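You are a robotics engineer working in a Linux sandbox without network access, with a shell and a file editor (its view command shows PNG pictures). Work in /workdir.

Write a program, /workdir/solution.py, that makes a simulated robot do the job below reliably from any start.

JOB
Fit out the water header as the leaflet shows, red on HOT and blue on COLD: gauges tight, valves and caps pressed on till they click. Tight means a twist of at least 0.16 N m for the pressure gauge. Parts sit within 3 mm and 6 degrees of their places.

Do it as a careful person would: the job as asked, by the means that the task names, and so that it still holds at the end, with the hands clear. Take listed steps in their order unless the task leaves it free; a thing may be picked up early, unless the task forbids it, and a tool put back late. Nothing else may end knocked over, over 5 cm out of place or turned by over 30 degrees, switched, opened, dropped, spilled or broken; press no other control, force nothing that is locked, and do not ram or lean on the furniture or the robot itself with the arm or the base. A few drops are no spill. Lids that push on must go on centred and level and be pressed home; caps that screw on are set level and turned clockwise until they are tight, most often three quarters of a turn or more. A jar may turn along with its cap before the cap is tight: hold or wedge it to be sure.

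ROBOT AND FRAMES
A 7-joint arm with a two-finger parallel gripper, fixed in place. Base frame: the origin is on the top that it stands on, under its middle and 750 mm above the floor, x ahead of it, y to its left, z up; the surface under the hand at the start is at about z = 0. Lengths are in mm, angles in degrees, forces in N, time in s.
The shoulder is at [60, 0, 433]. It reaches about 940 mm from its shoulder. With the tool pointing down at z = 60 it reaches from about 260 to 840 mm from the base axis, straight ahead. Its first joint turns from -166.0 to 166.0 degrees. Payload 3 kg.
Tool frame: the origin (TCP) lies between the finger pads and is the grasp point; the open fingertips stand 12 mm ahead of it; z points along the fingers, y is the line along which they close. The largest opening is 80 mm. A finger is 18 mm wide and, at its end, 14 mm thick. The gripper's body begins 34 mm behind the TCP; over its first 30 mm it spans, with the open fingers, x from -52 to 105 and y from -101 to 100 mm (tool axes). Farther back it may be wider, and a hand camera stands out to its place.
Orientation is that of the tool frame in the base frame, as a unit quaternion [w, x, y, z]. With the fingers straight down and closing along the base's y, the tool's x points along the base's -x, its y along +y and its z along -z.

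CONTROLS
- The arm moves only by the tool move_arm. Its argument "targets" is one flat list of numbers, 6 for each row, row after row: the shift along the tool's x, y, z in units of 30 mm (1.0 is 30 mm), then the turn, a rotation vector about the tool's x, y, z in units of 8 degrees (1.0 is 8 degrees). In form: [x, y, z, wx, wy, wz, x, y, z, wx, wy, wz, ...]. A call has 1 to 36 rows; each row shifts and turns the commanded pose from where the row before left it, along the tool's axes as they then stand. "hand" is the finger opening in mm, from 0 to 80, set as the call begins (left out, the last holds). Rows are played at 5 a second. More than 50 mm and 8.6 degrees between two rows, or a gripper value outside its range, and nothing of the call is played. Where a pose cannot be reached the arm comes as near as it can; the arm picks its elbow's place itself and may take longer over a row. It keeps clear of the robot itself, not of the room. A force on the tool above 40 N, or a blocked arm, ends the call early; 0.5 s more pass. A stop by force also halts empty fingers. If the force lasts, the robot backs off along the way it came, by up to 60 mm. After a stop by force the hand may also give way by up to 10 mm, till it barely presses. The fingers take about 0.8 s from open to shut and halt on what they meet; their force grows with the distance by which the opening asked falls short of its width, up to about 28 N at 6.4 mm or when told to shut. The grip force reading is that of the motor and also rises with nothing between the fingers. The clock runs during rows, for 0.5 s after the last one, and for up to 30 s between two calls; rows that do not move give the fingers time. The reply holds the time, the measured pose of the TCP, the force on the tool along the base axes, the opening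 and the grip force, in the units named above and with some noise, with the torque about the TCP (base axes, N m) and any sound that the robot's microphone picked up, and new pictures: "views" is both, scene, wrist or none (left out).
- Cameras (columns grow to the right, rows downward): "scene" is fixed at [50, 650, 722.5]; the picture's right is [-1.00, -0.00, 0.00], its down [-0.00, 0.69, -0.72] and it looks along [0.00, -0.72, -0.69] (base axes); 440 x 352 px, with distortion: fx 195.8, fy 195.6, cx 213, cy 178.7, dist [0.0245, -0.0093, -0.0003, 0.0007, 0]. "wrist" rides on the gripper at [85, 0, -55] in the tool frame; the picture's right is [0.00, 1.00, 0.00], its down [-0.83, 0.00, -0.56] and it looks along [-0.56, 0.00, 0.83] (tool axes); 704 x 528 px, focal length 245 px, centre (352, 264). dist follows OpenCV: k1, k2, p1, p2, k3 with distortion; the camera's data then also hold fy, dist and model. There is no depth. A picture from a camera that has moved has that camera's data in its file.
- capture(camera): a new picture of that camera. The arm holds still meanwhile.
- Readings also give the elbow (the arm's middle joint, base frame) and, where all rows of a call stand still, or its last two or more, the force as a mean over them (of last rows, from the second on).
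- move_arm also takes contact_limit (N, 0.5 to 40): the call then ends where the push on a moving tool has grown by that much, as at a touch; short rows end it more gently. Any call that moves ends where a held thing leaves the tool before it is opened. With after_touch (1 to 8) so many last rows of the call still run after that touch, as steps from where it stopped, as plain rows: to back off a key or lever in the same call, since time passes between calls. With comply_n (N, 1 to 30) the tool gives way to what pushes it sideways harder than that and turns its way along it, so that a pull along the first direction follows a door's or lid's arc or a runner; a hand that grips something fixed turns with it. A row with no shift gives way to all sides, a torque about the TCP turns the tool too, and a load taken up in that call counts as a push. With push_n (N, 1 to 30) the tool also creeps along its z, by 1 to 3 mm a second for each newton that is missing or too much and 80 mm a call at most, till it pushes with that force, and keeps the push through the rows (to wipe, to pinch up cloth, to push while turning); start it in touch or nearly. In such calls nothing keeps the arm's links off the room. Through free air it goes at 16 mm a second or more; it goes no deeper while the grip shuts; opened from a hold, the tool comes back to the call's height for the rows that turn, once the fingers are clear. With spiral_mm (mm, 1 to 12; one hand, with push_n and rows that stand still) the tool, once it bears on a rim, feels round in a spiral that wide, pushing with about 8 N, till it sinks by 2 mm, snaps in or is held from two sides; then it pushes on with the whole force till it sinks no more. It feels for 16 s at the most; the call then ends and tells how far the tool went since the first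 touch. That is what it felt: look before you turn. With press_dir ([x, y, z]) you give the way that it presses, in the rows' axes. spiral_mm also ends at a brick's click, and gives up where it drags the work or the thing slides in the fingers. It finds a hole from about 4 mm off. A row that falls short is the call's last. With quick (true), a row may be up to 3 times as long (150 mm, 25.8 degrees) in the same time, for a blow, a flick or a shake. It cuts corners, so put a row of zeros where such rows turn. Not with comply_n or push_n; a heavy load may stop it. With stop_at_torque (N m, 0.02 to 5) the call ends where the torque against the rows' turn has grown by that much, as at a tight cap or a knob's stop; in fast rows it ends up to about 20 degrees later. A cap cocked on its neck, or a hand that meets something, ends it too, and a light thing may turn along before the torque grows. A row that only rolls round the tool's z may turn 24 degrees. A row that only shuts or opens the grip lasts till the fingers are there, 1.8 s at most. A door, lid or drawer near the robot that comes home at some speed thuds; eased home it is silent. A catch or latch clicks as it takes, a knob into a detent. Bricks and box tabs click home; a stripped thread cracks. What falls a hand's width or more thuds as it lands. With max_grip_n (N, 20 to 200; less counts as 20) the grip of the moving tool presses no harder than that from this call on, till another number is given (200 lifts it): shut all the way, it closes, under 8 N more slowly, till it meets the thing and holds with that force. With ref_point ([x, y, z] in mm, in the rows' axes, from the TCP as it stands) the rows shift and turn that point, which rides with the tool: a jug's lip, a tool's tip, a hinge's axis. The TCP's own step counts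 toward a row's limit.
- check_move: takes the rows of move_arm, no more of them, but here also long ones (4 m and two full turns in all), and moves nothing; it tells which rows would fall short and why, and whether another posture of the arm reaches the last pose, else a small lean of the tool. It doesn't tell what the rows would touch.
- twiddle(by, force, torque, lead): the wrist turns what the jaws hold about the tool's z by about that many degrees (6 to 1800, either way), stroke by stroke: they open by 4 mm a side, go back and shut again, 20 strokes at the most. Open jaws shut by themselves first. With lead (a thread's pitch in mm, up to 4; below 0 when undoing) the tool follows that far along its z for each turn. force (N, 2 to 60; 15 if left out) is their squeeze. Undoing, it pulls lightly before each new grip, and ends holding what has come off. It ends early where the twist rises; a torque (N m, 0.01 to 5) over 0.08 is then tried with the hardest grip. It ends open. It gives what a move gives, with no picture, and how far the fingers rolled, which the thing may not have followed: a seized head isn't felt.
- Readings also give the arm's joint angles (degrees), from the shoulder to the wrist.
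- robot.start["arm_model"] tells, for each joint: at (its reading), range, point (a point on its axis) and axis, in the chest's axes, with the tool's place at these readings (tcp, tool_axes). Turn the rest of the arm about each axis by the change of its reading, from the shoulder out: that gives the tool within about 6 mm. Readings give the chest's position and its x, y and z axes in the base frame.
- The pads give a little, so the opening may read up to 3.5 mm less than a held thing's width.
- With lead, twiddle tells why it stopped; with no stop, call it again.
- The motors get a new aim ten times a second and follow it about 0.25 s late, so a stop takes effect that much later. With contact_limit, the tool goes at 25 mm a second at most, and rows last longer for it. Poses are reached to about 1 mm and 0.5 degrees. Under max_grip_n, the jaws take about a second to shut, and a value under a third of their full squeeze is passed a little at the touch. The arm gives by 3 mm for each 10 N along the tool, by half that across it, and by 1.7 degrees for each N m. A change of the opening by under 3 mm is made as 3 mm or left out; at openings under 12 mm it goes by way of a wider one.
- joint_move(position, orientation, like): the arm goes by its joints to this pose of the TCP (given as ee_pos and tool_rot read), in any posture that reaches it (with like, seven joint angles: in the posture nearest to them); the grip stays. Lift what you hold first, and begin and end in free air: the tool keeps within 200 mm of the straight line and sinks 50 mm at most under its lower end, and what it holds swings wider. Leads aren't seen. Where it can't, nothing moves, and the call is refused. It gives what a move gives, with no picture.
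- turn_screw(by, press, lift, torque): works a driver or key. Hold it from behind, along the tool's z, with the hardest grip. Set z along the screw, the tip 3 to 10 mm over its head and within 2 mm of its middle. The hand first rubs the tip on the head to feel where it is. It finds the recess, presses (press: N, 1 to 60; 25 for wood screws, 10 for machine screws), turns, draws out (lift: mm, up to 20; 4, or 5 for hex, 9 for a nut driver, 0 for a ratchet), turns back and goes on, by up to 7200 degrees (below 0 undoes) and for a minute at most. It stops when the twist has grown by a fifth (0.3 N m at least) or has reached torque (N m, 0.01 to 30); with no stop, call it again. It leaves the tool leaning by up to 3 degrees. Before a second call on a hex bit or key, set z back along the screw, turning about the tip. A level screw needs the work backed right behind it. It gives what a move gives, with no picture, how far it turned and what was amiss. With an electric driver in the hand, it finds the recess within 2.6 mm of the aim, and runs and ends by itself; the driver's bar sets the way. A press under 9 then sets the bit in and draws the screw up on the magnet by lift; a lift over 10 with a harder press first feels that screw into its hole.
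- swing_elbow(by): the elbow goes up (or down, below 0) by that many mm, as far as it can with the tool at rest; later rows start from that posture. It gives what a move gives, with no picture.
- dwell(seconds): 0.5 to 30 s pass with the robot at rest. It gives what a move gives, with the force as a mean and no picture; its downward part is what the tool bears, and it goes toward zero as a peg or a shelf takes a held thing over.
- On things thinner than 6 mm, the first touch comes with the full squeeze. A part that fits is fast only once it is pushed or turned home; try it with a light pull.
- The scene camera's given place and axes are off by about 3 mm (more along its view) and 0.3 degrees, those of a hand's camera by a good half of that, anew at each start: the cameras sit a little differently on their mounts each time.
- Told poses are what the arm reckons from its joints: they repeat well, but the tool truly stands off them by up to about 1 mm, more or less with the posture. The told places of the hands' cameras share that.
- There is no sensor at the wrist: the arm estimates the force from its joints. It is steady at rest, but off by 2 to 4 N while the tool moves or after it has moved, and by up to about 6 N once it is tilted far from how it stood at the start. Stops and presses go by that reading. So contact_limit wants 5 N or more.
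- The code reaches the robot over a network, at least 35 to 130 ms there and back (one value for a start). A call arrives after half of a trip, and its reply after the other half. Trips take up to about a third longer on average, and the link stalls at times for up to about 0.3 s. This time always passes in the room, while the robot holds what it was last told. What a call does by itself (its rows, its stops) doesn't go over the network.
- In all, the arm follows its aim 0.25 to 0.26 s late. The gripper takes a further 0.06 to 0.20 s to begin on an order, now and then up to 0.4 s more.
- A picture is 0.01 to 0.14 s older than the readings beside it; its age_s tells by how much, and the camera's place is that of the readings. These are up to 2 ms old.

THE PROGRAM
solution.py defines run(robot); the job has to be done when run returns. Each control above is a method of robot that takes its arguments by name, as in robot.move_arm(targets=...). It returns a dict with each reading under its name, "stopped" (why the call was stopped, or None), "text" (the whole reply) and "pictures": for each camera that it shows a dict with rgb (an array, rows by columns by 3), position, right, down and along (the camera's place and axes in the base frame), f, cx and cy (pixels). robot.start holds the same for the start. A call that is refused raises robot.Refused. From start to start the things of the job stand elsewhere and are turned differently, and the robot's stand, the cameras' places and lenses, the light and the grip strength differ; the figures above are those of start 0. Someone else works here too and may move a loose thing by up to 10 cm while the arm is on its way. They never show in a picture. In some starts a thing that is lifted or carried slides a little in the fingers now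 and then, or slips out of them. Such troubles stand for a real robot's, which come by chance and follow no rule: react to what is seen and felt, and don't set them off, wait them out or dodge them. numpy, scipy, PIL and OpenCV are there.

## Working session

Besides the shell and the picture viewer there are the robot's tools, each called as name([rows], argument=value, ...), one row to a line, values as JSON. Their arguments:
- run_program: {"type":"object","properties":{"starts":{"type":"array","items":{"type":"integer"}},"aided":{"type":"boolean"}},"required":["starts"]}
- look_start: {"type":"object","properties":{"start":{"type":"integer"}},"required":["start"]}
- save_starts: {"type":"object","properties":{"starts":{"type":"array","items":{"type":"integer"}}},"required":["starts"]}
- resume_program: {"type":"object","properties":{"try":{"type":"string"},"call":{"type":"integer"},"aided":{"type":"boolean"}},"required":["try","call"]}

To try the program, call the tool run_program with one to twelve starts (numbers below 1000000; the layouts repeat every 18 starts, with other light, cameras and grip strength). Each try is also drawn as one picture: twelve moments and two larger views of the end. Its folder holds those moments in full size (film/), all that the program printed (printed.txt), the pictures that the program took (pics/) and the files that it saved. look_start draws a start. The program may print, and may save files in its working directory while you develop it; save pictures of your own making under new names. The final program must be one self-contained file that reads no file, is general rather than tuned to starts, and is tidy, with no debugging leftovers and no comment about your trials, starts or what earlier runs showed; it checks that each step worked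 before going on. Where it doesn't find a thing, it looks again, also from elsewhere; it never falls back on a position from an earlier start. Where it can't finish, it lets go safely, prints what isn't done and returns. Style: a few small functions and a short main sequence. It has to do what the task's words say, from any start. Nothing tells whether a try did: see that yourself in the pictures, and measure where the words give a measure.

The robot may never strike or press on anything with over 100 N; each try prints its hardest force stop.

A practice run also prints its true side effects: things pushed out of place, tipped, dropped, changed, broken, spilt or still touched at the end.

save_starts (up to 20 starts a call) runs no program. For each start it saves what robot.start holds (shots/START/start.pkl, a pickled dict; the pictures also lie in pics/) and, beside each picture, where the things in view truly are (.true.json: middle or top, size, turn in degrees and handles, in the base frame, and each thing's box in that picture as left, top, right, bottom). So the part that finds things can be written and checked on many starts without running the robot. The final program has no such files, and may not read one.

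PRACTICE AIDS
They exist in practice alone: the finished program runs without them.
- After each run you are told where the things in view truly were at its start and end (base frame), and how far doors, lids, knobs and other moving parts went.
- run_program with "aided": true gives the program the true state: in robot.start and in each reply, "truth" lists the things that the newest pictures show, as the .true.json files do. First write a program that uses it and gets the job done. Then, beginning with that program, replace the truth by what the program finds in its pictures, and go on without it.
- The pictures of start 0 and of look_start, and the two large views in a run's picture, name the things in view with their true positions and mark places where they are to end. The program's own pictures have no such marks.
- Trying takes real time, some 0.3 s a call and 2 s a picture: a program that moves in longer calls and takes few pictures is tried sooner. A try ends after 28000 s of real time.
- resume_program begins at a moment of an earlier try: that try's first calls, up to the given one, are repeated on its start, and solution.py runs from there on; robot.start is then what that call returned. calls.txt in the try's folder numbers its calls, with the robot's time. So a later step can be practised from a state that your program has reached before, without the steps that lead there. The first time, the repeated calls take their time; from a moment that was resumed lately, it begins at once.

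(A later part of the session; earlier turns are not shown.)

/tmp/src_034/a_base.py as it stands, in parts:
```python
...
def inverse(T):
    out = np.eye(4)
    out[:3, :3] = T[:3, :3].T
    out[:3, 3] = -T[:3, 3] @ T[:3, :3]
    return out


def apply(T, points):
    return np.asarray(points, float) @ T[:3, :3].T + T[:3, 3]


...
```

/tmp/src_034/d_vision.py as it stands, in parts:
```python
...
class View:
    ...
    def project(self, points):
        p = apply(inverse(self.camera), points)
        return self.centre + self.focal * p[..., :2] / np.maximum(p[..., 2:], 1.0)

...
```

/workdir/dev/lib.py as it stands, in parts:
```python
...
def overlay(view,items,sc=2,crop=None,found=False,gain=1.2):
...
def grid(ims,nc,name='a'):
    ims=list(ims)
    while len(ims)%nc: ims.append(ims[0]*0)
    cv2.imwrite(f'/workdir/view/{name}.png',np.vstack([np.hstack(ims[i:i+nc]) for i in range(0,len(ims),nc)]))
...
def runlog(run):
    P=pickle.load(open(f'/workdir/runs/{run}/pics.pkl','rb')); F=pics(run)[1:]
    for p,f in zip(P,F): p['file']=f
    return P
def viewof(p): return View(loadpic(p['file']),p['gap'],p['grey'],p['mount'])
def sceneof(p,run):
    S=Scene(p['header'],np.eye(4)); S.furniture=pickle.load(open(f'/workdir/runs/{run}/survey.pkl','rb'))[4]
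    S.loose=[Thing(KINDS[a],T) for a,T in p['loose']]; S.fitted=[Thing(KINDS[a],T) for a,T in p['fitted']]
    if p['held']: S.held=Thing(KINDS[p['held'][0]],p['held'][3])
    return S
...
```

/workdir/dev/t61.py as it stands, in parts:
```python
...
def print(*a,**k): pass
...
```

run_program(starts=[1011,1001,1002,1003], aided=true)

```text
start 1011: the program ran to its end; ended at 2113 s after 1308 calls; force stops 0; side effects: none; picture: runs/037_start1011/film.png
truly, at the start (base frame, mm): red pipe stub middle [108.0, 277.0, 45.0], turned -22.0 degrees; red pipe stub middle [62.0, 295.0, 45.0], turned -22.0 degrees; red pipe stub middle [16.0, 314.0, 45.0], turned -22.0 degrees; blue pipe stub middle [470.0, 448.0, 45.0], turned -11.0 degrees; blue pipe stub middle [519.0, 438.0, 45.0], turned -11.0 degrees; blue pipe stub middle [568.0, 429.0, 45.0], turned -11.0 degrees; red valve middle [258.0, 265.0, 11.0], turned -129.0 degrees; test cap middle [-128.0, 371.0, 14.0], turned 98.0 degrees; red valve middle [15.0, 415.0, 11.0], turned 151.0 degrees; test cap middle [333.0, 310.0, 14.0], turned 100.0 degrees; red valve middle [-218.0, 403.0, 11.0], turned 97.0 degrees; test cap middle [-76.0, 395.0, 14.0], turned -128.0 degrees; blue valve middle [672.0, 327.0, 11.0], turned 156.0 degrees; test cap middle [496.0, 316.0, 14.0], turned 55.0 degrees; blue valve middle [521.0, 175.0, 11.0], turned -172.0 degrees; test cap middle [526.0, 249.0, 14.0], turned 29.0 degrees
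truly, at the end (base frame, mm): red pipe stub middle [108.0, 277.0, 45.0], turned -22.0 degrees; red pipe stub middle [62.0, 295.0, 45.0], turned -22.0 degrees; red pipe stub middle [16.0, 314.0, 45.0], turned -22.0 degrees; blue pipe stub middle [654.0, 96.0, 40.0], turned -15.0 degrees; blue pipe stub middle [414.0, 236.0, 40.0], turned -15.0 degrees; blue pipe stub middle [634.0, 195.0, 40.0], turned -15.0 degrees; red valve middle [258.0, 265.0, 11.0], turned -129.0 degrees; test cap middle [-128.0, 371.0, 14.0], turned 98.0 degrees; red valve middle [15.0, 415.0, 11.0], turned 151.0 degrees; test cap middle [472.0, 100.0, 13.0], turned 179.0 degrees; red valve middle [-218.0, 403.0, 11.0], turned 97.0 degrees; test cap middle [-76.0, 395.0, 14.0], turned -128.0 degrees; blue valve middle [649.0, 313.0, 29.0], turned -75.0 degrees; test cap middle [396.0, 95.0, 14.0], turned 42.0 degrees; blue valve middle [521.0, 175.0, 11.0], turned -172.0 degrees; test cap middle [526.0, 249.0, 14.0], turned 29.0 degrees
CHAOS drop gauge [343.58  68.76 138.18]
The gauge on HOT: the part slipped out of the fingers.
The gauge on HOT: no clear way for the hand.
The gauge on HOT: no clear way for the hand.
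The gauge on HOT: no clear way for the hand.
MOVED gauge [485.69 474.46  24.61]
MOVED gauge [491.7  476.05  20.79]
MOVED gauge [486.39 475.15  24.6 ]
MOVED gauge [492.31 475.78  20.82]
MOVED gauge [455.39 492.7   20.82]
MOVED gauge [461.94 482.34  24.64]
REFUSED [  7.  -5.   0. 152. -17.  36. -68.]
CHAOS drop cap [ 341.58 -134.7    75.74]
The gauge on COLD: the part slipped out of the fingers.
CHAOS drop cap [ 311.05 -142.11  112.19]
The gauge on COLD: the part slipped out of the fingers.
The gauge on COLD: the part slipped out of the fingers.
The gauge on COLD: no gauge could be brought upright into the hand.
The gauge on COLD: the part slipped out of the fingers.
MOVED blue valve [655.11 314.58  13.67]
The gauge on COLD: no gauge could be brought upright into the hand.
The gauge on COLD: no gauge could be brought upright into the hand.
The gauge on COLD: no gauge could be brought upright into the hand.
The gauge on COLD: no gauge could be brought upright into the hand.
Stopped: gauge on COLD could not be fitted.
Not done: gauge on COLD, red valve on HOT outlet 1, red valve on HOT outlet 2, red valve on HOT outlet 3, blue valve on COLD outlet 1, blue valve on COLD outlet 2, blue valve on COLD outlet 3, red stub on HOT outlet 1, red stub on HOT outlet 2, red stub on HOT outlet 3, blue stub on COLD outlet 1, blue stub on COLD outlet 2, blue stub on COLD outlet 3, cap on HOT outlet 1, cap on HOT outlet 2, cap on HOT outlet 3, cap on COLD outlet 1, cap on COLD outlet 2, cap on COLD outlet 3
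calls 1307 t 2112.8 cpu 307

start 1001: the program ran to its end; ended at 3165 s after 2029 calls; force stops 0; side effects: none; picture: runs/037_start1001/film.png
truly, at the start (base frame, mm): red pipe stub middle [246.0, 259.0, 45.0], turned -66.0 degrees; red pipe stub middle [226.0, 305.0, 45.0], turned -66.0 degrees; red pipe stub middle [206.0, 351.0, 45.0], turned -66.0 degrees; blue pipe stub middle [710.0, -23.0, 45.0], turned -36.0 degrees; blue pipe stub middle [750.0, -52.0, 45.0], turned -36.0 degrees; blue pipe stub middle [791.0, -82.0, 45.0], turned -36.0 degrees; red valve middle [339.0, 88.0, 11.0], turned -113.0 degrees; test cap middle [279.0, 124.0, 14.0], turned -131.0 degrees; red valve middle [319.0, 393.0, 11.0], turned -4.0 degrees; test cap middle [248.0, 72.0, 14.0], turned 28.0 degrees; red valve middle [106.0, 504.0, 11.0], turned -76.0 degrees; test cap middle [220.0, 429.0, 14.0], turned 115.0 degrees; blue valve middle [572.0, -152.0, 11.0], turned -130.0 degrees; test cap middle [665.0, -234.0, 14.0], turned -66.0 degrees; blue valve middle [354.0, -63.0, 11.0], turned -170.0 degrees; test cap middle [509.0, -28.0, 14.0], turned -87.0 degrees
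truly, at the end (base frame, mm): red pipe stub middle [482.0, 200.0, 134.0], turned -76.0 degrees; red pipe stub middle [390.0, 329.0, 8.0], turned 118.0 degrees; red pipe stub middle [429.0, 253.0, 134.0], turned -48.0 degrees; blue pipe stub middle [446.0, -84.0, 40.0], turned -163.0 degrees; blue pipe stub middle [750.0, -52.0, 45.0], turned -36.0 degrees; blue pipe stub middle [791.0, -82.0, 45.0], turned -36.0 degrees; red valve middle [532.0, 143.0, 85.0], turned -46.0 degrees; test cap middle [460.0, -325.0, 14.0], turned 153.0 degrees; red valve middle [478.0, 196.0, 85.0], turned -45.0 degrees; test cap middle [347.0, -211.0, 14.0], turned -42.0 degrees; red valve middle [425.0, 249.0, 85.0], turned -44.0 degrees; test cap middle [488.0, -183.0, 14.0], turned 51.0 degrees; blue valve middle [419.0, 137.0, 85.0], turned -45.0 degrees; test cap middle [665.0, -234.0, 14.0], turned -66.0 degrees; blue valve middle [366.0, 190.0, 85.0], turned -44.0 degrees; test cap middle [574.0, -301.0, 14.0], turned -36.0 degrees
CHAOS drop cap [ 141.47 -130.93   97.71]
Making room: the part slipped out of the fingers.
CHAOS drop cap [ -21.11 -207.77   99.28]
Making room: the part slipped out of the fingers.
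MOVED gauge [ 428.39 -122.89   19.22]
CHAOS drop gauge [ 188.62 -248.2   122.73]
The gauge on HOT: the part slipped out of the fingers.
MOVED gauge [ 416.93 -282.39   24.62]
The red valve on HOT outlet 3: the part slipped out of the fingers.
MOVED red valve [ 445.   -310.67   28.5 ]
The blue valve on COLD outlet 3: the part slipped out of the fingers.
MOVED blue valve [ 516.01 -184.37   13.69]
CHAOS drop red stub [-215.03  -81.97  195.79]
The red stub on HOT outlet 2: the part slipped out of the fingers.
MOVED cap [473.11  -2.53  13.6 ]
CHAOS drop blue stub [275.55   6.46 181.97]
The red stub on HOT outlet 3: the part slipped out of the fingers.
The red stub on HOT outlet 3: no red stub could be brought upright into the hand.
The red stub on HOT outlet 3: no red stub could be brought upright into the hand.
The red stub on HOT outlet 3: no red stub could be brought upright into the hand.
The red stub on HOT outlet 3: no red stub could be brought upright into the hand.
The red stub on HOT outlet 3: no red stub could be brought upright into the hand.
The red stub on HOT outlet 3: no red stub could be brought upright into the hand.
The red stub on HOT outlet 3: no red stub could be brought upright into the hand.
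The red stub on HOT outlet 3: no red stub could be brought upright into the hand.
Stopped: red stub on HOT outlet 3 could not be fitted.
Not done: red stub on HOT outlet 3, blue stub on COLD outlet 1, blue stub on COLD outlet 2, blue stub on COLD outlet 3, cap on HOT outlet 1, cap on HOT outlet 2, cap on HOT outlet 3, cap on COLD outlet 1, cap on COLD outlet 2, cap on COLD outlet 3
calls 2029 t 3164.5 cpu 371

start 1002: the program ran to its end; ended at 3257 s after 1956 calls; force stops 0; side effects: none; picture: runs/037_start1002/film.png
truly, at the start (base frame, mm): red pipe stub middle [435.0, 100.0, 45.0], turned -90.0 degrees; red pipe stub middle [435.0, 150.0, 45.0], turned -90.0 degrees; red pipe stub middle [435.0, 200.0, 45.0], turned -90.0 degrees; blue pipe stub middle [421.0, -411.0, 45.0], turned -92.0 degrees; blue pipe stub middle [420.0, -461.0, 45.0], turned -92.0 degrees; blue pipe stub middle [418.0, -511.0, 45.0], turned -92.0 degrees; red valve middle [285.0, -162.0, 11.0], turned -121.0 degrees; test cap middle [204.0, 113.0, 14.0], turned 132.0 degrees; red valve middle [272.0, -65.0, 11.0], turned -70.0 degrees; test cap middle [403.0, 330.0, 14.0], turned -29.0 degrees; red valve middle [522.0, 178.0, 11.0], turned -178.0 degrees; test cap middle [434.0, 408.0, 14.0], turned 125.0 degrees; blue valve middle [90.0, -385.0, 11.0], turned 86.0 degrees; test cap middle [189.0, -67.0, 14.0], turned 89.0 degrees; blue valve middle [496.0, -409.0, 11.0], turned 150.0 degrees; test cap middle [319.0, -316.0, 14.0], turned 109.0 degrees
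truly, at the end (base frame, mm): red pipe stub middle [483.0, -176.0, 134.0], turned -105.0 degrees; red pipe stub middle [483.0, -26.0, 134.0], turned -132.0 degrees; red pipe stub middle [482.0, -100.0, 134.0], turned -106.0 degrees; blue pipe stub middle [424.0, -310.0, 26.0], turned 168.0 degrees; blue pipe stub middle [400.0, -26.0, 134.0], turned -136.0 degrees; blue pipe stub middle [399.0, -100.0, 134.0], turned 62.0 degrees; red valve middle [477.0, -25.0, 85.0], turned -90.0 degrees; test cap middle [204.0, 113.0, 14.0], turned 132.0 degrees; red valve middle [476.0, -100.0, 85.0], turned -90.0 degrees; test cap middle [403.0, 330.0, 14.0], turned -29.0 degrees; red valve middle [476.0, -175.0, 85.0], turned -89.0 degrees; test cap middle [434.0, 408.0, 14.0], turned 125.0 degrees; blue valve middle [393.0, -25.0, 85.0], turned -89.0 degrees; blue valve middle [393.0, -175.0, 85.0], turned -90.0 degrees; test cap middle [117.0, -479.0, 14.0], turned 173.0 degrees; blue valve middle [392.0, -100.0, 85.0], turned -91.0 degrees
CHAOS drop gauge [ 354.68 -184.5   120.28]
The gauge on COLD: the part slipped out of the fingers.
MOVED blue valve [ 258.35 -455.73   13.7 ]
CHAOS drop blue stub [263.03 -51.45 179.16]
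The blue stub on COLD outlet 1: the part slipped out of the fingers.
CHAOS drop cap [ 325.5  -242.91  101.13]
Making room: the part slipped out of the fingers.
CHAOS drop cap [  -7.9  -235.05  133.07]
The blue stub on COLD outlet 3: the part slipped out of the fingers.
MOVED cap [ 108.32 -473.43   13.6 ]
MOVED cap [ 117.01 -475.62   13.6 ]
The blue stub on COLD outlet 3: no blue stub could be brought upright into the hand.
The blue stub on COLD outlet 3: no blue stub could be brought upright into the hand.
The blue stub on COLD outlet 3: no blue stub could be brought upright into the hand.
The blue stub on COLD outlet 3: no blue stub could be brought upright into the hand.
The blue stub on COLD outlet 3: no blue stub could be brought upright into the hand.
The blue stub on COLD outlet 3: no blue stub could be brought upright into the hand.
The blue stub on COLD outlet 3: no blue stub could be brought upright into the hand.
The blue stub on COLD outlet 3: the part slipped out of the fingers.
Stopped: blue stub on COLD outlet 3 could not be fitted.
Not done: blue stub on COLD outlet 3, cap on HOT outlet 1, cap on HOT outlet 2, cap on HOT outlet 3, cap on COLD outlet 1, cap on COLD outlet 2, cap on COLD outlet 3
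calls 1956 t 3257.4 cpu 597

start 1003: the program ran to its end; ended at 1515 s after 985 calls; force stops 0; side effects: none; picture: runs/037_start1003/film.png
truly, at the start (base frame, mm): red pipe stub middle [390.0, 221.0, 45.0], turned -46.0 degrees; red pipe stub middle [355.0, 257.0, 45.0], turned -46.0 degrees; red pipe stub middle [321.0, 293.0, 45.0], turned -46.0 degrees; blue pipe stub middle [739.0, -135.0, 45.0], turned -48.0 degrees; blue pipe stub middle [772.0, -172.0, 45.0], turned -48.0 degrees; blue pipe stub middle [806.0, -209.0, 45.0], turned -48.0 degrees; red valve middle [435.0, 301.0, 11.0], turned 147.0 degrees; test cap middle [396.0, -32.0, 14.0], turned -132.0 degrees; red valve middle [115.0, 334.0, 11.0], turned -48.0 degrees; test cap middle [260.0, 427.0, 14.0], turned 4.0 degrees; red valve middle [297.0, 90.0, 11.0], turned 34.0 degrees; test cap middle [244.0, 238.0, 14.0], turned -169.0 degrees; blue valve middle [549.0, -225.0, 11.0], turned 95.0 degrees; test cap middle [665.0, -351.0, 14.0], turned -17.0 degrees; blue valve middle [738.0, -404.0, 11.0], turned -124.0 degrees; test cap middle [661.0, -150.0, 14.0], turned -92.0 degrees
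truly, at the end (base frame, mm): red pipe stub middle [444.0, -114.0, 8.0], turned -165.0 degrees; red pipe stub middle [418.0, -368.0, 8.0], turned -45.0 degrees; red pipe stub middle [517.0, -380.0, 40.0], turned -90.0 degrees; blue pipe stub middle [739.0, -135.0, 45.0], turned -48.0 degrees; blue pipe stub middle [772.0, -172.0, 45.0], turned -48.0 degrees; blue pipe stub middle [806.0, -209.0, 45.0], turned -48.0 degrees; red valve middle [386.0, -252.0, 11.0], turned 134.0 degrees; test cap middle [476.0, -284.0, 14.0], turned 130.0 degrees; red valve middle [782.0, -464.0, 11.0], turned 101.0 degrees; test cap middle [560.0, -312.0, 13.0], turned -92.0 degrees; red valve middle [601.0, -462.0, 29.0], turned -162.0 degrees; test cap middle [200.0, 228.0, 14.0], turned -32.0 degrees; blue valve middle [549.0, -225.0, 11.0], turned 95.0 degrees; test cap middle [665.0, -351.0, 14.0], turned -17.0 degrees; blue valve middle [738.0, -404.0, 11.0], turned -124.0 degrees; test cap middle [661.0, -150.0, 14.0], turned -92.0 degrees
CHAOS drop gauge [-292.39   59.24  146.92]
The gauge on HOT: the part slipped out of the fingers.
CHAOS drop red stub [-191.64  -33.54  154.81]
The gauge on COLD: the part slipped out of the fingers.
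MOVED cap [260.66 424.73  13.57]
MOVED cap [305.85 399.44  13.6 ]
CHAOS drop cap [-324.71   51.07  131.15]
The gauge on COLD: the part slipped out of the fingers.
MOVED cap [244.88 312.76  13.6 ]
CHAOS drop cap [-272.42 -105.22   81.37]
The gauge on COLD: the part slipped out of the fingers.
The gauge on COLD: the part slipped out of the fingers.
MOVED cap [-13.91 344.57  12.97]
The gauge on COLD: no gauge could be brought upright into the hand.
The gauge on COLD: the part slipped out of the fingers.
MOVED red stub [ 446.47 -114.13    7.83]
The gauge on COLD: no gauge could be brought upright into the hand.
MOVED red stub [ 446.19 -113.66    7.86]
MOVED red stub [ 446.57 -113.88    7.87]
MOVED red stub [ 446.3  -113.88    7.87]
MOVED red stub [ 446.31 -114.13    7.87]
The gauge on COLD: no gauge could be brought upright into the hand.
MOVED red stub [ 445.45 -113.37    7.83]
MOVED red stub [ 445.79 -114.03    7.87]
The gauge on COLD: no gauge could be brought upright into the hand.
Stopped: gauge on COLD could not be fitted.
Not done: gauge on COLD, red valve on HOT outlet 1, red valve on HOT outlet 2, red valve on HOT outlet 3, blue valve on COLD outlet 1, blue valve on COLD outlet 2, blue valve on COLD outlet 3, red stub on HOT outlet 1, red stub on HOT outlet 2, red stub on HOT outlet 3, blue stub on COLD outlet 1, blue stub on COLD outlet 2, blue stub on COLD outlet 3, cap on HOT outlet 1, cap on HOT outlet 2, cap on HOT outlet 3, cap on COLD outlet 1, cap on COLD outlet 2, cap on COLD outlet 3
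calls 985 t 1514.5 cpu 104
```

```bash
cd /workdir; for n in 1011 1003; do echo == $n; grep -v "^ " runs/037_start$n/log.txt | cut -c1-150 | head -48; done
```

```text
== 1011
header [199.74 440.77] -0.0538362030499141 missing {}
take gauge on HOT [360.87  83.94  19.41] 0 [ 28. 122.   0.   0.   0.  18.   0.] 2.7 True
CHAOS drop gauge [343.58  68.76 138.18]
The gauge on HOT: the part slipped out of the fingers.
take gauge on HOT [-459.83 -156.12   19.38] 0 [ 28. 124. -30.   0.   0.  18.   0.] 7.0 False
The gauge on HOT: no clear way for the hand.
take gauge on HOT [-459.83 -156.12   19.38] 0 [ 28. 304.  30.   0.   0.  18.   0.] 7.0 False
The gauge on HOT: no clear way for the hand.
take gauge on HOT [-459.83 -156.12   19.38] 0 [ 28.  94. -30.   0.   0.  18.   0.] 7.2 False
The gauge on HOT: no clear way for the hand.
take gauge on HOT [-459.83 -156.12   19.38] 0 [ 28.  64. -45.   0.   0.  18.   0.] 8.0 False
take gauge on HOT [ 174.81 -285.76   19.4 ] 0 [28. 59.  0.  0.  0. 18.  0.] 0.7 True
take gauge on COLD [285.91  33.95  24.61] 90 [28. 81.  0. 16. -2. 10.  0.] 20.6 False
MOVED gauge [485.69 474.46  24.61]
take gauge on COLD [291.93  35.55  20.79] 57 [ 28.  77. -15.   0.  -2.  10.   0.] 18.4 False
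MOVED gauge [491.7  476.05  20.79]
take gauge on COLD [286.62  34.65  24.6 ] 90 [28. 82.  0. 16. -2. 10.  0.] 20.6 False
MOVED gauge [486.39 475.15  24.6 ]
take gauge on COLD [292.54  35.28  20.82] 57 [ 28.  78. -15.   8.  -2.  10.   0.] 18.0 False
MOVED gauge [492.31 475.78  20.82]
take gauge on COLD [255.6   52.17  20.82] 57 [ 28.  79. -15.   0.   0.  24. -10.] 19.8 False
MOVED gauge [455.39 492.7   20.82]
take gauge on COLD [262.16  41.81  24.64] 90 [ 28. 112. -15.   8.   0.  24.  30.] 31.8 False
MOVED gauge [461.94 482.34  24.64]
REFUSED [  7.  -5.   0. 152. -17.  36. -68.]
clear blue stub [269.62   8.81  44.94] (69, 513.6030838849422, 0, 0, 0, 18, 0)
clear blue stub [318.65  -1.03  44.92] (69, 513.6030838849422, 0, 0, 0, 18, 0)
clear blue stub [367.67 -10.86  44.9 ] (69, 513.6030838849422, 0, 0, 0, 18, 0)
clear cap [ 295.84 -123.55   13.58] (16.5, 162.76956449436616, 0, 0, 0, 18, 0)
clear cap [ 361.42 -129.91   13.59] (16.5, 24.301584662268304, 0, 0, 0, 18, 0)
CHAOS drop cap [ 341.58 -134.7    75.74]
The gauge on COLD: the part slipped out of the fingers.
clear cap [ 341.7  -135.35   13.6 ] (16.5, 48.74958768992534, 0, 0, 0, 18, 0)
CHAOS drop cap [ 311.05 -142.11  112.19]
The gauge on COLD: the part slipped out of the fingers.
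clear cap [ 310.91 -141.24   13.6 ] (16.5, 84.68917272390654, 0, 0, 0, 18, 0)
The gauge on COLD: the part slipped out of the fingers.
clear cap [ 266.28 -105.52   13.6 ] (11, 173.83511527074842, 30, 0, 0, 18, 0)
clear cap [ 133.37 -129.85   13.55] (16.5, 88.67389296436079, 0, 0, 0, 18, 0)
clear cap [ 314.26 -104.49   13.6 ] (16.5, -1.916143218608997, 0, 0, 0, 18, 0)
clear cap [ 316.57 -104.99   13.6 ] (16.5, -7.666756370915565, 0, 0, 0, 18, 0)
clear cap [ 316.02 -104.79   13.6 ] (16.5, -17.857843449255807, 0, 0, 0, 18, 0)
clear cap [ 316.49 -105.39   13.6 ] (16.5, -19.72052588033207, 0, 0, 0, 18, 0)
clear cap [ 315.62 -105.02   13.6 ] (16.5, -24.596025107514023, 0, 0, 0, 18, 0)
clear cap [ 316.81 -105.19   13.6 ] (16.5, -13.590908156164899, 0, 0, 0, 18, 0)
clear cap [ 315.54 -104.93   13.6 ] (16.5, -16.13756518564039, 0, 0, 0, 18, 0)
clear cap [ 316.24 -104.68   13.6 ] (16.5, -13.692945781026093, 0, 0, 0, 18, 0)
clear cap [ 316.28 -104.77   13.6 ] (16.5, -11.073388256999282, 0, 0, 0, 18, 0)
== 1003
header [523.81  97.89] -44.97195719560315 missing {}
take gauge on HOT [-319.2    79.23   19.28] 0 [28. 30.  0.  0.  0. 18.  0.] 0.0 True
CHAOS drop gauge [-292.39   59.24  146.92]
The gauge on HOT: the part slipped out of the fingers.
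take gauge on HOT [410.12  73.86  19.5 ] 0 [ 28. 178. -15.   0.   0.  18.   0.] 12.1 False
take gauge on HOT [ 155.86 -345.89   19.4 ] 0 [28. 75.  0.  0.  0. 18.  0.] 0.0 True
clear red valve [-201.24   82.95   11.2 ] (50, 57.98011767552178, -15, 0, 0, 18, 0)
clear red stub [-280.22   -6.1    44.94] (69, 148.83310985243938, 0, 0, 0, 18, 0)
clear red stub [-230.23   -7.14   44.97] (69, 148.83310985243938, 0, 0, 0, 18, 0)
CHAOS drop red stub [-191.64  -33.54  154.81]
The gauge on COLD: the part slipped out of the fingers.
clear cap [-417.17   45.24   13.57] (16.5, 103.16218569368165, 0, 0, 0, 18, 0)
MOVED cap [260.66 424.73  13.57]
clear cap [-367.33   59.28   13.6 ] (16.5, 44.58443309210629, 0, 0, 0, 18, 0)
MOVED cap [305.85 399.44  13.6 ]
clear cap [-344.79   65.12   13.59] (16.5, 45.96517663239326, 0, 0, 0, 18, 0)
CHAOS drop cap [-324.71   51.07  131.15]
The gauge on COLD: the part slipped out of the fingers.
clear red stub [-180.24   -8.18   45.01] (69, 148.83310985243938, 0, 0, 0, 18, 0)
clear cap [-349.19  -45.13   13.6 ] (16.5, 192.48777123074208, 0, 0, 0, 18, 0)
MOVED cap [244.88 312.76  13.6 ]
clear cap [-350.62  -46.22   12.7 ] (16.5, 46.95143670984597, 0, 0, 0, 18, 0)
clear cap [-295.77  -99.53   13.56] (16.5, -9.5010516048928, -15, 0, 0, 18, 0)
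CHAOS drop cap [-272.42 -105.22   81.37]
The gauge on COLD: the part slipped out of the fingers.
clear red stub [-181.87  -91.23    7.88] (11, 6.880656211034509, -15, 0, 0, 18, 0)
clear red valve [-460.14 -122.04   14.28] (5, -135.92276748865126, 0, 0, 0, 18, 0)
The gauge on COLD: the part slipped out of the fingers.
clear red valve [-154.72 -171.26   14.02] (48.5, -56.03256937353624, -45, 0, 0, 18, 0)
clear cap [   1.96 -182.8    13.63] (16.5, 82.71468985159707, -15, 0, 0, 18, 0)
clear cap [-554.76 -205.53   12.97] (16.5, 229.71157040189428, 0, 0, 0, 18, 0)
MOVED cap [-13.91 344.57  12.97]
clear red stub [ 114.49 -204.63   40.  ] (69, 125.06755742404656, 0, 0, 0, 18, 0)
clear red stub [  94.66 -205.23   40.  ] (69, 290.8404207987279, 0, 0, 0, 18, 0)
clear red stub [  94.29 -204.45   40.  ] (69, 133.79717888241362, 0, 0, 0, 18, 0)
clear red stub [  94.98 -204.74   40.  ] (69, 282.75269794896803, 0, 0, 0, 18, 0)
clear red stub [  93.97 -204.33   40.  ] (69, 374.16053048997657, 0, 0, 0, 18, 0)
clear red stub [  94.51 -205.67   40.  ] (69, 453.2046583933126, 0, 0, 0, 18, 0)
clear red stub [  94.56 -204.55   40.  ] (69, 292.5136040406086, 0, 0, 0, 18, 0)
clear red stub [  94.68 -205.1    40.  ] (69, 281.8449949590123, 0, 0, 0, 18, 0)
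clear red stub [  94.5 -204.5   40. ] (69, 280.6727444650396, 0, 0, 0, 18, 0)
The gauge on COLD: no gauge could be brought upright into the hand.
clear red stub [  94.12 -203.96   40.  ] (69, 282.559887830271, 0, 0, 0, 18, 0)
clear red stub [  93.38 -204.21   40.  ] (69, 446.99870687697864, 0, 0, 0, 18, 0)
clear red stub [  94.62 -205.17   40.  ] (69, 285.196956927011, 0, 0, 0, 18, 0)
clear red stub [  93.71 -204.58   40.  ] (69, 445.6714736744313, 0, 0, 0, 18, 0)
clear red stub [  95.12 -205.6    40.  ] (69, 280.62373935848257, 0, 0, 0, 18, 0)
clear red stub [  93.81 -203.8    40.  ] (69, 284.28645798896684, 0, 0, 0, 18, 0)
```

```bash
cd /workdir; for n in 1001 1002; do echo == $n; grep -v "^ " runs/037_start$n/log.txt | grep -A22 "CHAOS drop .* stub" | cut -c1-150 | head -40; done
```

```text
== 1001
CHAOS drop red stub [-215.03  -81.97  195.79]
The red stub on HOT outlet 2: the part slipped out of the fingers.
take red stub on HOT outlet 2 [-208.88  -82.57   45.11] 0 [ 69. 414. -15.   0.   0.  18.   0.] 3.2 True
clear cap [-347.92   18.28   13.59] (16.5, 27.601622129467522, 0, 0, 0, 18, 0)
clear cap [ -91.09 -154.86   13.54] (16.5, 1.2784050657279737, -15, 0, 0, 18, 0)
clear cap [ -23.87 -208.65   13.6 ] (16.5, 9.643880326276486, -30, 0, 0, 18, 0)
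clear cap [ 136.53 -107.82   13.6 ] (16.5, 57.57943122872395, 30, 0, 0, 18, 0)
MOVED cap [473.11  -2.53  13.6 ]
clear cap [ 139.13 -108.12   13.18] (11, 61.076660052431436, 30, 0, 0, 18, 0)
clear cap [ 115.53 -225.4    12.9 ] (16.5, 104.78701978091438, -45, 0, 0, 18, 0)
clear blue stub [318.57  45.68  45.04] (69, 144.13536137981924, 0, 0, 0, 18, 0)
CHAOS drop blue stub [275.55   6.46 181.97]
The red stub on HOT outlet 3: the part slipped out of the fingers.
clear blue stub [263.7    3.95  40.  ] (69, 117.21378012540984, 0, 0, 0, 18, 0)
clear blue stub [ 175.04 -185.87   40.  ] (69, 285.3995769736628, 0, 0, 0, 18, 0)
clear blue stub [ 174.48 -185.13   40.  ] (69, -17.9172789077923, 0, 0, 0, 18, 0)
clear blue stub [ 174.86 -184.73   40.  ] (69, 283.6304842367266, 0, 0, 0, 18, 0)
clear blue stub [ 174.82 -184.95   40.  ] (69, -17.724230831157257, 0, 0, 0, 18, 0)
clear blue stub [ 174.33 -185.4    40.  ] (69, 287.8656354764312, 0, 0, 0, 18, 0)
clear blue stub [ 174.24 -184.82   40.  ] (69, 285.6382211590983, 0, 0, 0, 18, 0)
clear blue stub [ 174.36 -184.9    40.  ] (69, 284.06750411480886, 0, 0, 0, 18, 0)
clear blue stub [ 174.63 -184.58   40.  ] (69, -17.33855316417271, 0, 0, 0, 18, 0)
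clear blue stub [ 174.82 -185.79   40.  ] (69, 287.34821823140544, 0, 0, 0, 18, 0)
clear blue stub [ 174.56 -185.1    40.  ] (69, 283.94846084027637, 0, 0, 0, 18, 0)
clear blue stub [ 174.44 -185.21   40.  ] (69, 289.8990501455593, 0, 0, 0, 18, 0)
The red stub on HOT outlet 3: no red stub could be brought upright into the hand.
clear blue stub [ 174.88 -184.76   40.  ] (69, 286.69791151682614, 0, 0, 0, 18, 0)
clear blue stub [ 174.78 -185.27   40.  ] (69, 285.74943056458585, 0, 0, 0, 18, 0)
clear blue stub [ 174.42 -184.68   40.  ] (69, 284.47899117226905, 0, 0, 0, 18, 0)
clear blue stub [ 175.18 -185.55   40.  ] (69, 285.282676354526, 0, 0, 0, 18, 0)
clear blue stub [ 175.1  -184.98   40.  ] (69, 282.72060568247156, 0, 0, 0, 18, 0)
clear blue stub [ 174.84 -184.89   40.  ] (69, 295.84200986794065, 0, 0, 0, 18, 0)
clear blue stub [ 174.26 -185.23   40.  ] (69, 285.0489669306931, 0, 0, 0, 18, 0)
clear blue stub [ 174.7 -185.4   40. ] (69, -17.8596127537663, 0, 0, 0, 18, 0)
== 1002
CHAOS drop blue stub [263.03 -51.45 179.16]
The blue stub on COLD outlet 1: the part slipped out of the fingers.
take blue stub on COLD outlet 1 [361.31 -20.16  45.08] 0 [ 69. 403. -15.   0.   0.  18.   0.] 2.9 True
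clear cap [ 189.44 -116.59   13.6 ] (16.5, 13.974055876624075, 15, 0, 0, 18, 0)
clear blue stub [411.28 -21.67  45.08] (69, 388.34819153036216, 0, 0, 0, 18, 0)
clear cap [ 334.79 -244.76   13.6 ] (16.5, 45.60601996103527, 0, 0, 0, 18, 0)
CHAOS drop cap [ 325.5  -242.91  101.13]
Making room: the part slipped out of the fingers.
take blue stub on COLD outlet 2 [ 435.29 -344.41   40.  ] 0 [ 69. 212.   0.   0.   0.  18.   0.] 2.0 True
clear cap [ -33.42 -250.95   13.49] (16.5, 328.2352032490481, -45, 0, 0, 18, 0)
CHAOS drop cap [  -7.9  -235.05  133.07]
The blue stub on COLD outlet 3: the part slipped out of the fingers.
clear cap [ 372.85 -332.91   13.6 ] (16.5, 68.367570435914, 0, 0, 0, 18, 0)
MOVED cap [ 108.32 -473.43   13.6 ]
clear cap [ 373.08 -334.24   12.9 ] (16.5, 23.617344836587158, 0, 0, 0, 18, 0)
clear cap [ 375.5  -324.87   12.9 ] (16.5, 30.423078946390966, -45, 0, 0, 18, 0)
clear cap [ 375.05 -324.23   13.6 ] (16.5, 37.67516409573803, 0, 0, 0, 18, 0)
MOVED cap [ 117.01 -475.62   13.6 ]
clear cap [ 380.26 -330.42   13.66] (16.5, 40.112121264849605, 0, 0, 0, 18, 0)
clear cap [ 375.19 -324.64   13.6 ] (16.5, 44.146475613716646, 0, 0, 0, 18, 0)
clear cap [ 375.11 -324.23   13.6 ] (16.5, 45.72690275439664, 0, 0, 0, 18, 0)
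clear cap [ 375.09 -324.21   13.6 ] (16.5, 45.07815792923489, 0, 0, 0, 18, 0)
clear cap [ 374.71 -324.59   13.6 ] (16.5, 46.6185134386456, 0, 0, 0, 18, 0)
```

```bash
cd /workdir; cat dev/t31.py; for n in 1011 1003 1001 1002; do echo == $n; grep -n -E "picture|CHAOS drop (gauge|.* stub)" runs/037_start$n/log.txt | grep -A4 CHAOS | cut -c1-60 | tr '\n' ' '; echo; done; grep -B3 "MOVED gauge" runs/037_start1011/log.txt | grep -E "picture|closer"
```

```text
exec(open('/workdir/dev/lib.py').read())
run=sys.argv[1]; P=runlog(run); ims=[]
for i in eval(sys.argv[2]):
    p=P[i-1]; v=viewof(p); items=[]
    if p['held']:
        kind=KINDS[p['held'][0]]; items=[(kind.shape,v.tool@p['held'][1])]
        t=truth_near(p,kind,v.tool[:3,3]); print(i,p['n'],np.round(p['held'][2]),'tcp',v.tool[:3,3],'believed',Thing(kind,items[0][1]).centre,t and (t['centre'],t['tilt']))
    else:
        S=sceneof(p,run); items=[(t.kind.shape,t.pose) for t in S.loose+S.fitted if apply(inverse(v.camera),t.centre)[2]>20]
    im=overlay(v,items,sc=float(sys.argv[4]) if len(sys.argv)>4 else 1.5,crop=eval(sys.argv[3])); cv2.putText(im,str(i),(3,16),0,.55,(0,255,255),2); ims.append(im)
grid(ims,int(sys.argv[5]) if len(sys.argv)>5 else 4)
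== 1011
55:CHAOS drop gauge [343.58  68.76 138.18] 61: #54 picture 14 64: #57 picture 15 67: #60 picture 16 71: #64 picture 17 
== 1003
53:CHAOS drop gauge [-292.39   59.24  146.92] 59: #52 picture 14 67: #59 picture 15 79: #70 picture 16 90: #79 picture 17 -- 171:CHAOS drop red stub [-191.64  -33.54  154.81] 178: #150 picture 25 183: #154 picture 26 190: #158 picture 27 196: #161 picture 28 
== 1001
98:CHAOS drop gauge [ 188.62 -248.2   122.73] 104: #86 picture 18 110: #91 picture 19 121: #101 picture 20 131: #109 picture 21 -- 797:CHAOS drop red stub [-215.03  -81.97  195.79] 803: #644 picture 84 808: #648 picture 85 820: #659 picture 86 832: #667 picture 87 -- 958:CHAOS drop blue stub [275.55   6.46 181.97] 965: #775 picture 101 971: #780 picture 102 980: #788 picture 103 990: #796 picture 104 
== 1002
112:CHAOS drop gauge [ 354.68 -184.5   120.28] 119: #98 picture 20 124: #102 picture 21 134: #111 picture 22 144: #119 picture 23 -- 732:CHAOS drop blue stub [263.03 -51.45 179.16] 738: #591 picture 79 743: #595 picture 80 754: #605 picture 81 765: #612 picture 82 
 #117 picture 25
   closer 0.41 1.05
 #121 picture 26
   closer 0.43 0.71
 #145 picture 33
   closer 0.68 1.08
 #149 picture 34
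   closer 0.31 0.67
 #153 picture 35
   closer 0.7 0.7
 #157 picture 36
   closer 0.03 0.28
```

```bash
cd /workdir; cat > dev/t70.py <<'E'
exec(open('/workdir/dev/lib.py').read())
ims=[]
for run,i,c in eval(sys.argv[1]):
    P=runlog(run); p=P[i-1]; v=viewof(p); S=sceneof(P[min(i,len(P)-1)],run)
    items=[(t.kind.shape,t.pose) for t in S.loose+S.fitted if apply(inverse(v.camera),t.centre)[2]>20]
    u=v.project(apply(S.header,c)); u=np.clip(u,(110,80),(594,448)).round()
    im=overlay(v,items,sc=2,crop=(u[0]-110,u[1]-80,u[0]+110,u[1]+80)); cv2.putText(im,f'{run[4:]} {i}',(3,16),0,.55,(0,255,255),2); ims.append(im)
    for t in p['truth'] or []:
        h=apply(inverse(S.header),t['centre'])
        if np.linalg.norm(h-c)<45: print(run,i,t['name'],h.round(),'tilt',t.get('tilt'),'yaw',t.get('yaw'))
grid(ims,4)
E
OMP_NUM_THREADS=1 python3 dev/t70.py "[('037_start1011',i,(288,35,20)) for i in (14,25,26,33)]+[('037_start1003',i,(-290,70,20)) for i in (14,15,21,22)]+[('037_start1001',i,(-158,68,8)) for i in (84,85)]+[('037_start1002',i,(210,-16,26)) for i in (79,80)]"
```

```text
037_start1011 14 blue pipe stub [270.   7.  45.] tilt 0 yaw -11.0
037_start1011 25 blue pipe stub [270.   7.  45.] tilt 0 yaw -11.0
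037_start1011 26 blue pipe stub [270.   7.  45.] tilt 0 yaw -11.0
037_start1011 33 blue pipe stub [270.   7.  45.] tilt 0 yaw -11.0
037_start1001 84 red pipe stub [-157.   68.    8.] tilt 90 yaw 118.0
037_start1001 85 red pipe stub [-157.   68.    8.] tilt 90 yaw 118.0
037_start1002 79 blue pipe stub [210. -17.  26.] tilt 90 yaw 168.0
037_start1002 80 blue pipe stub [210. -17.  26.] tilt 90 yaw 168.0
```

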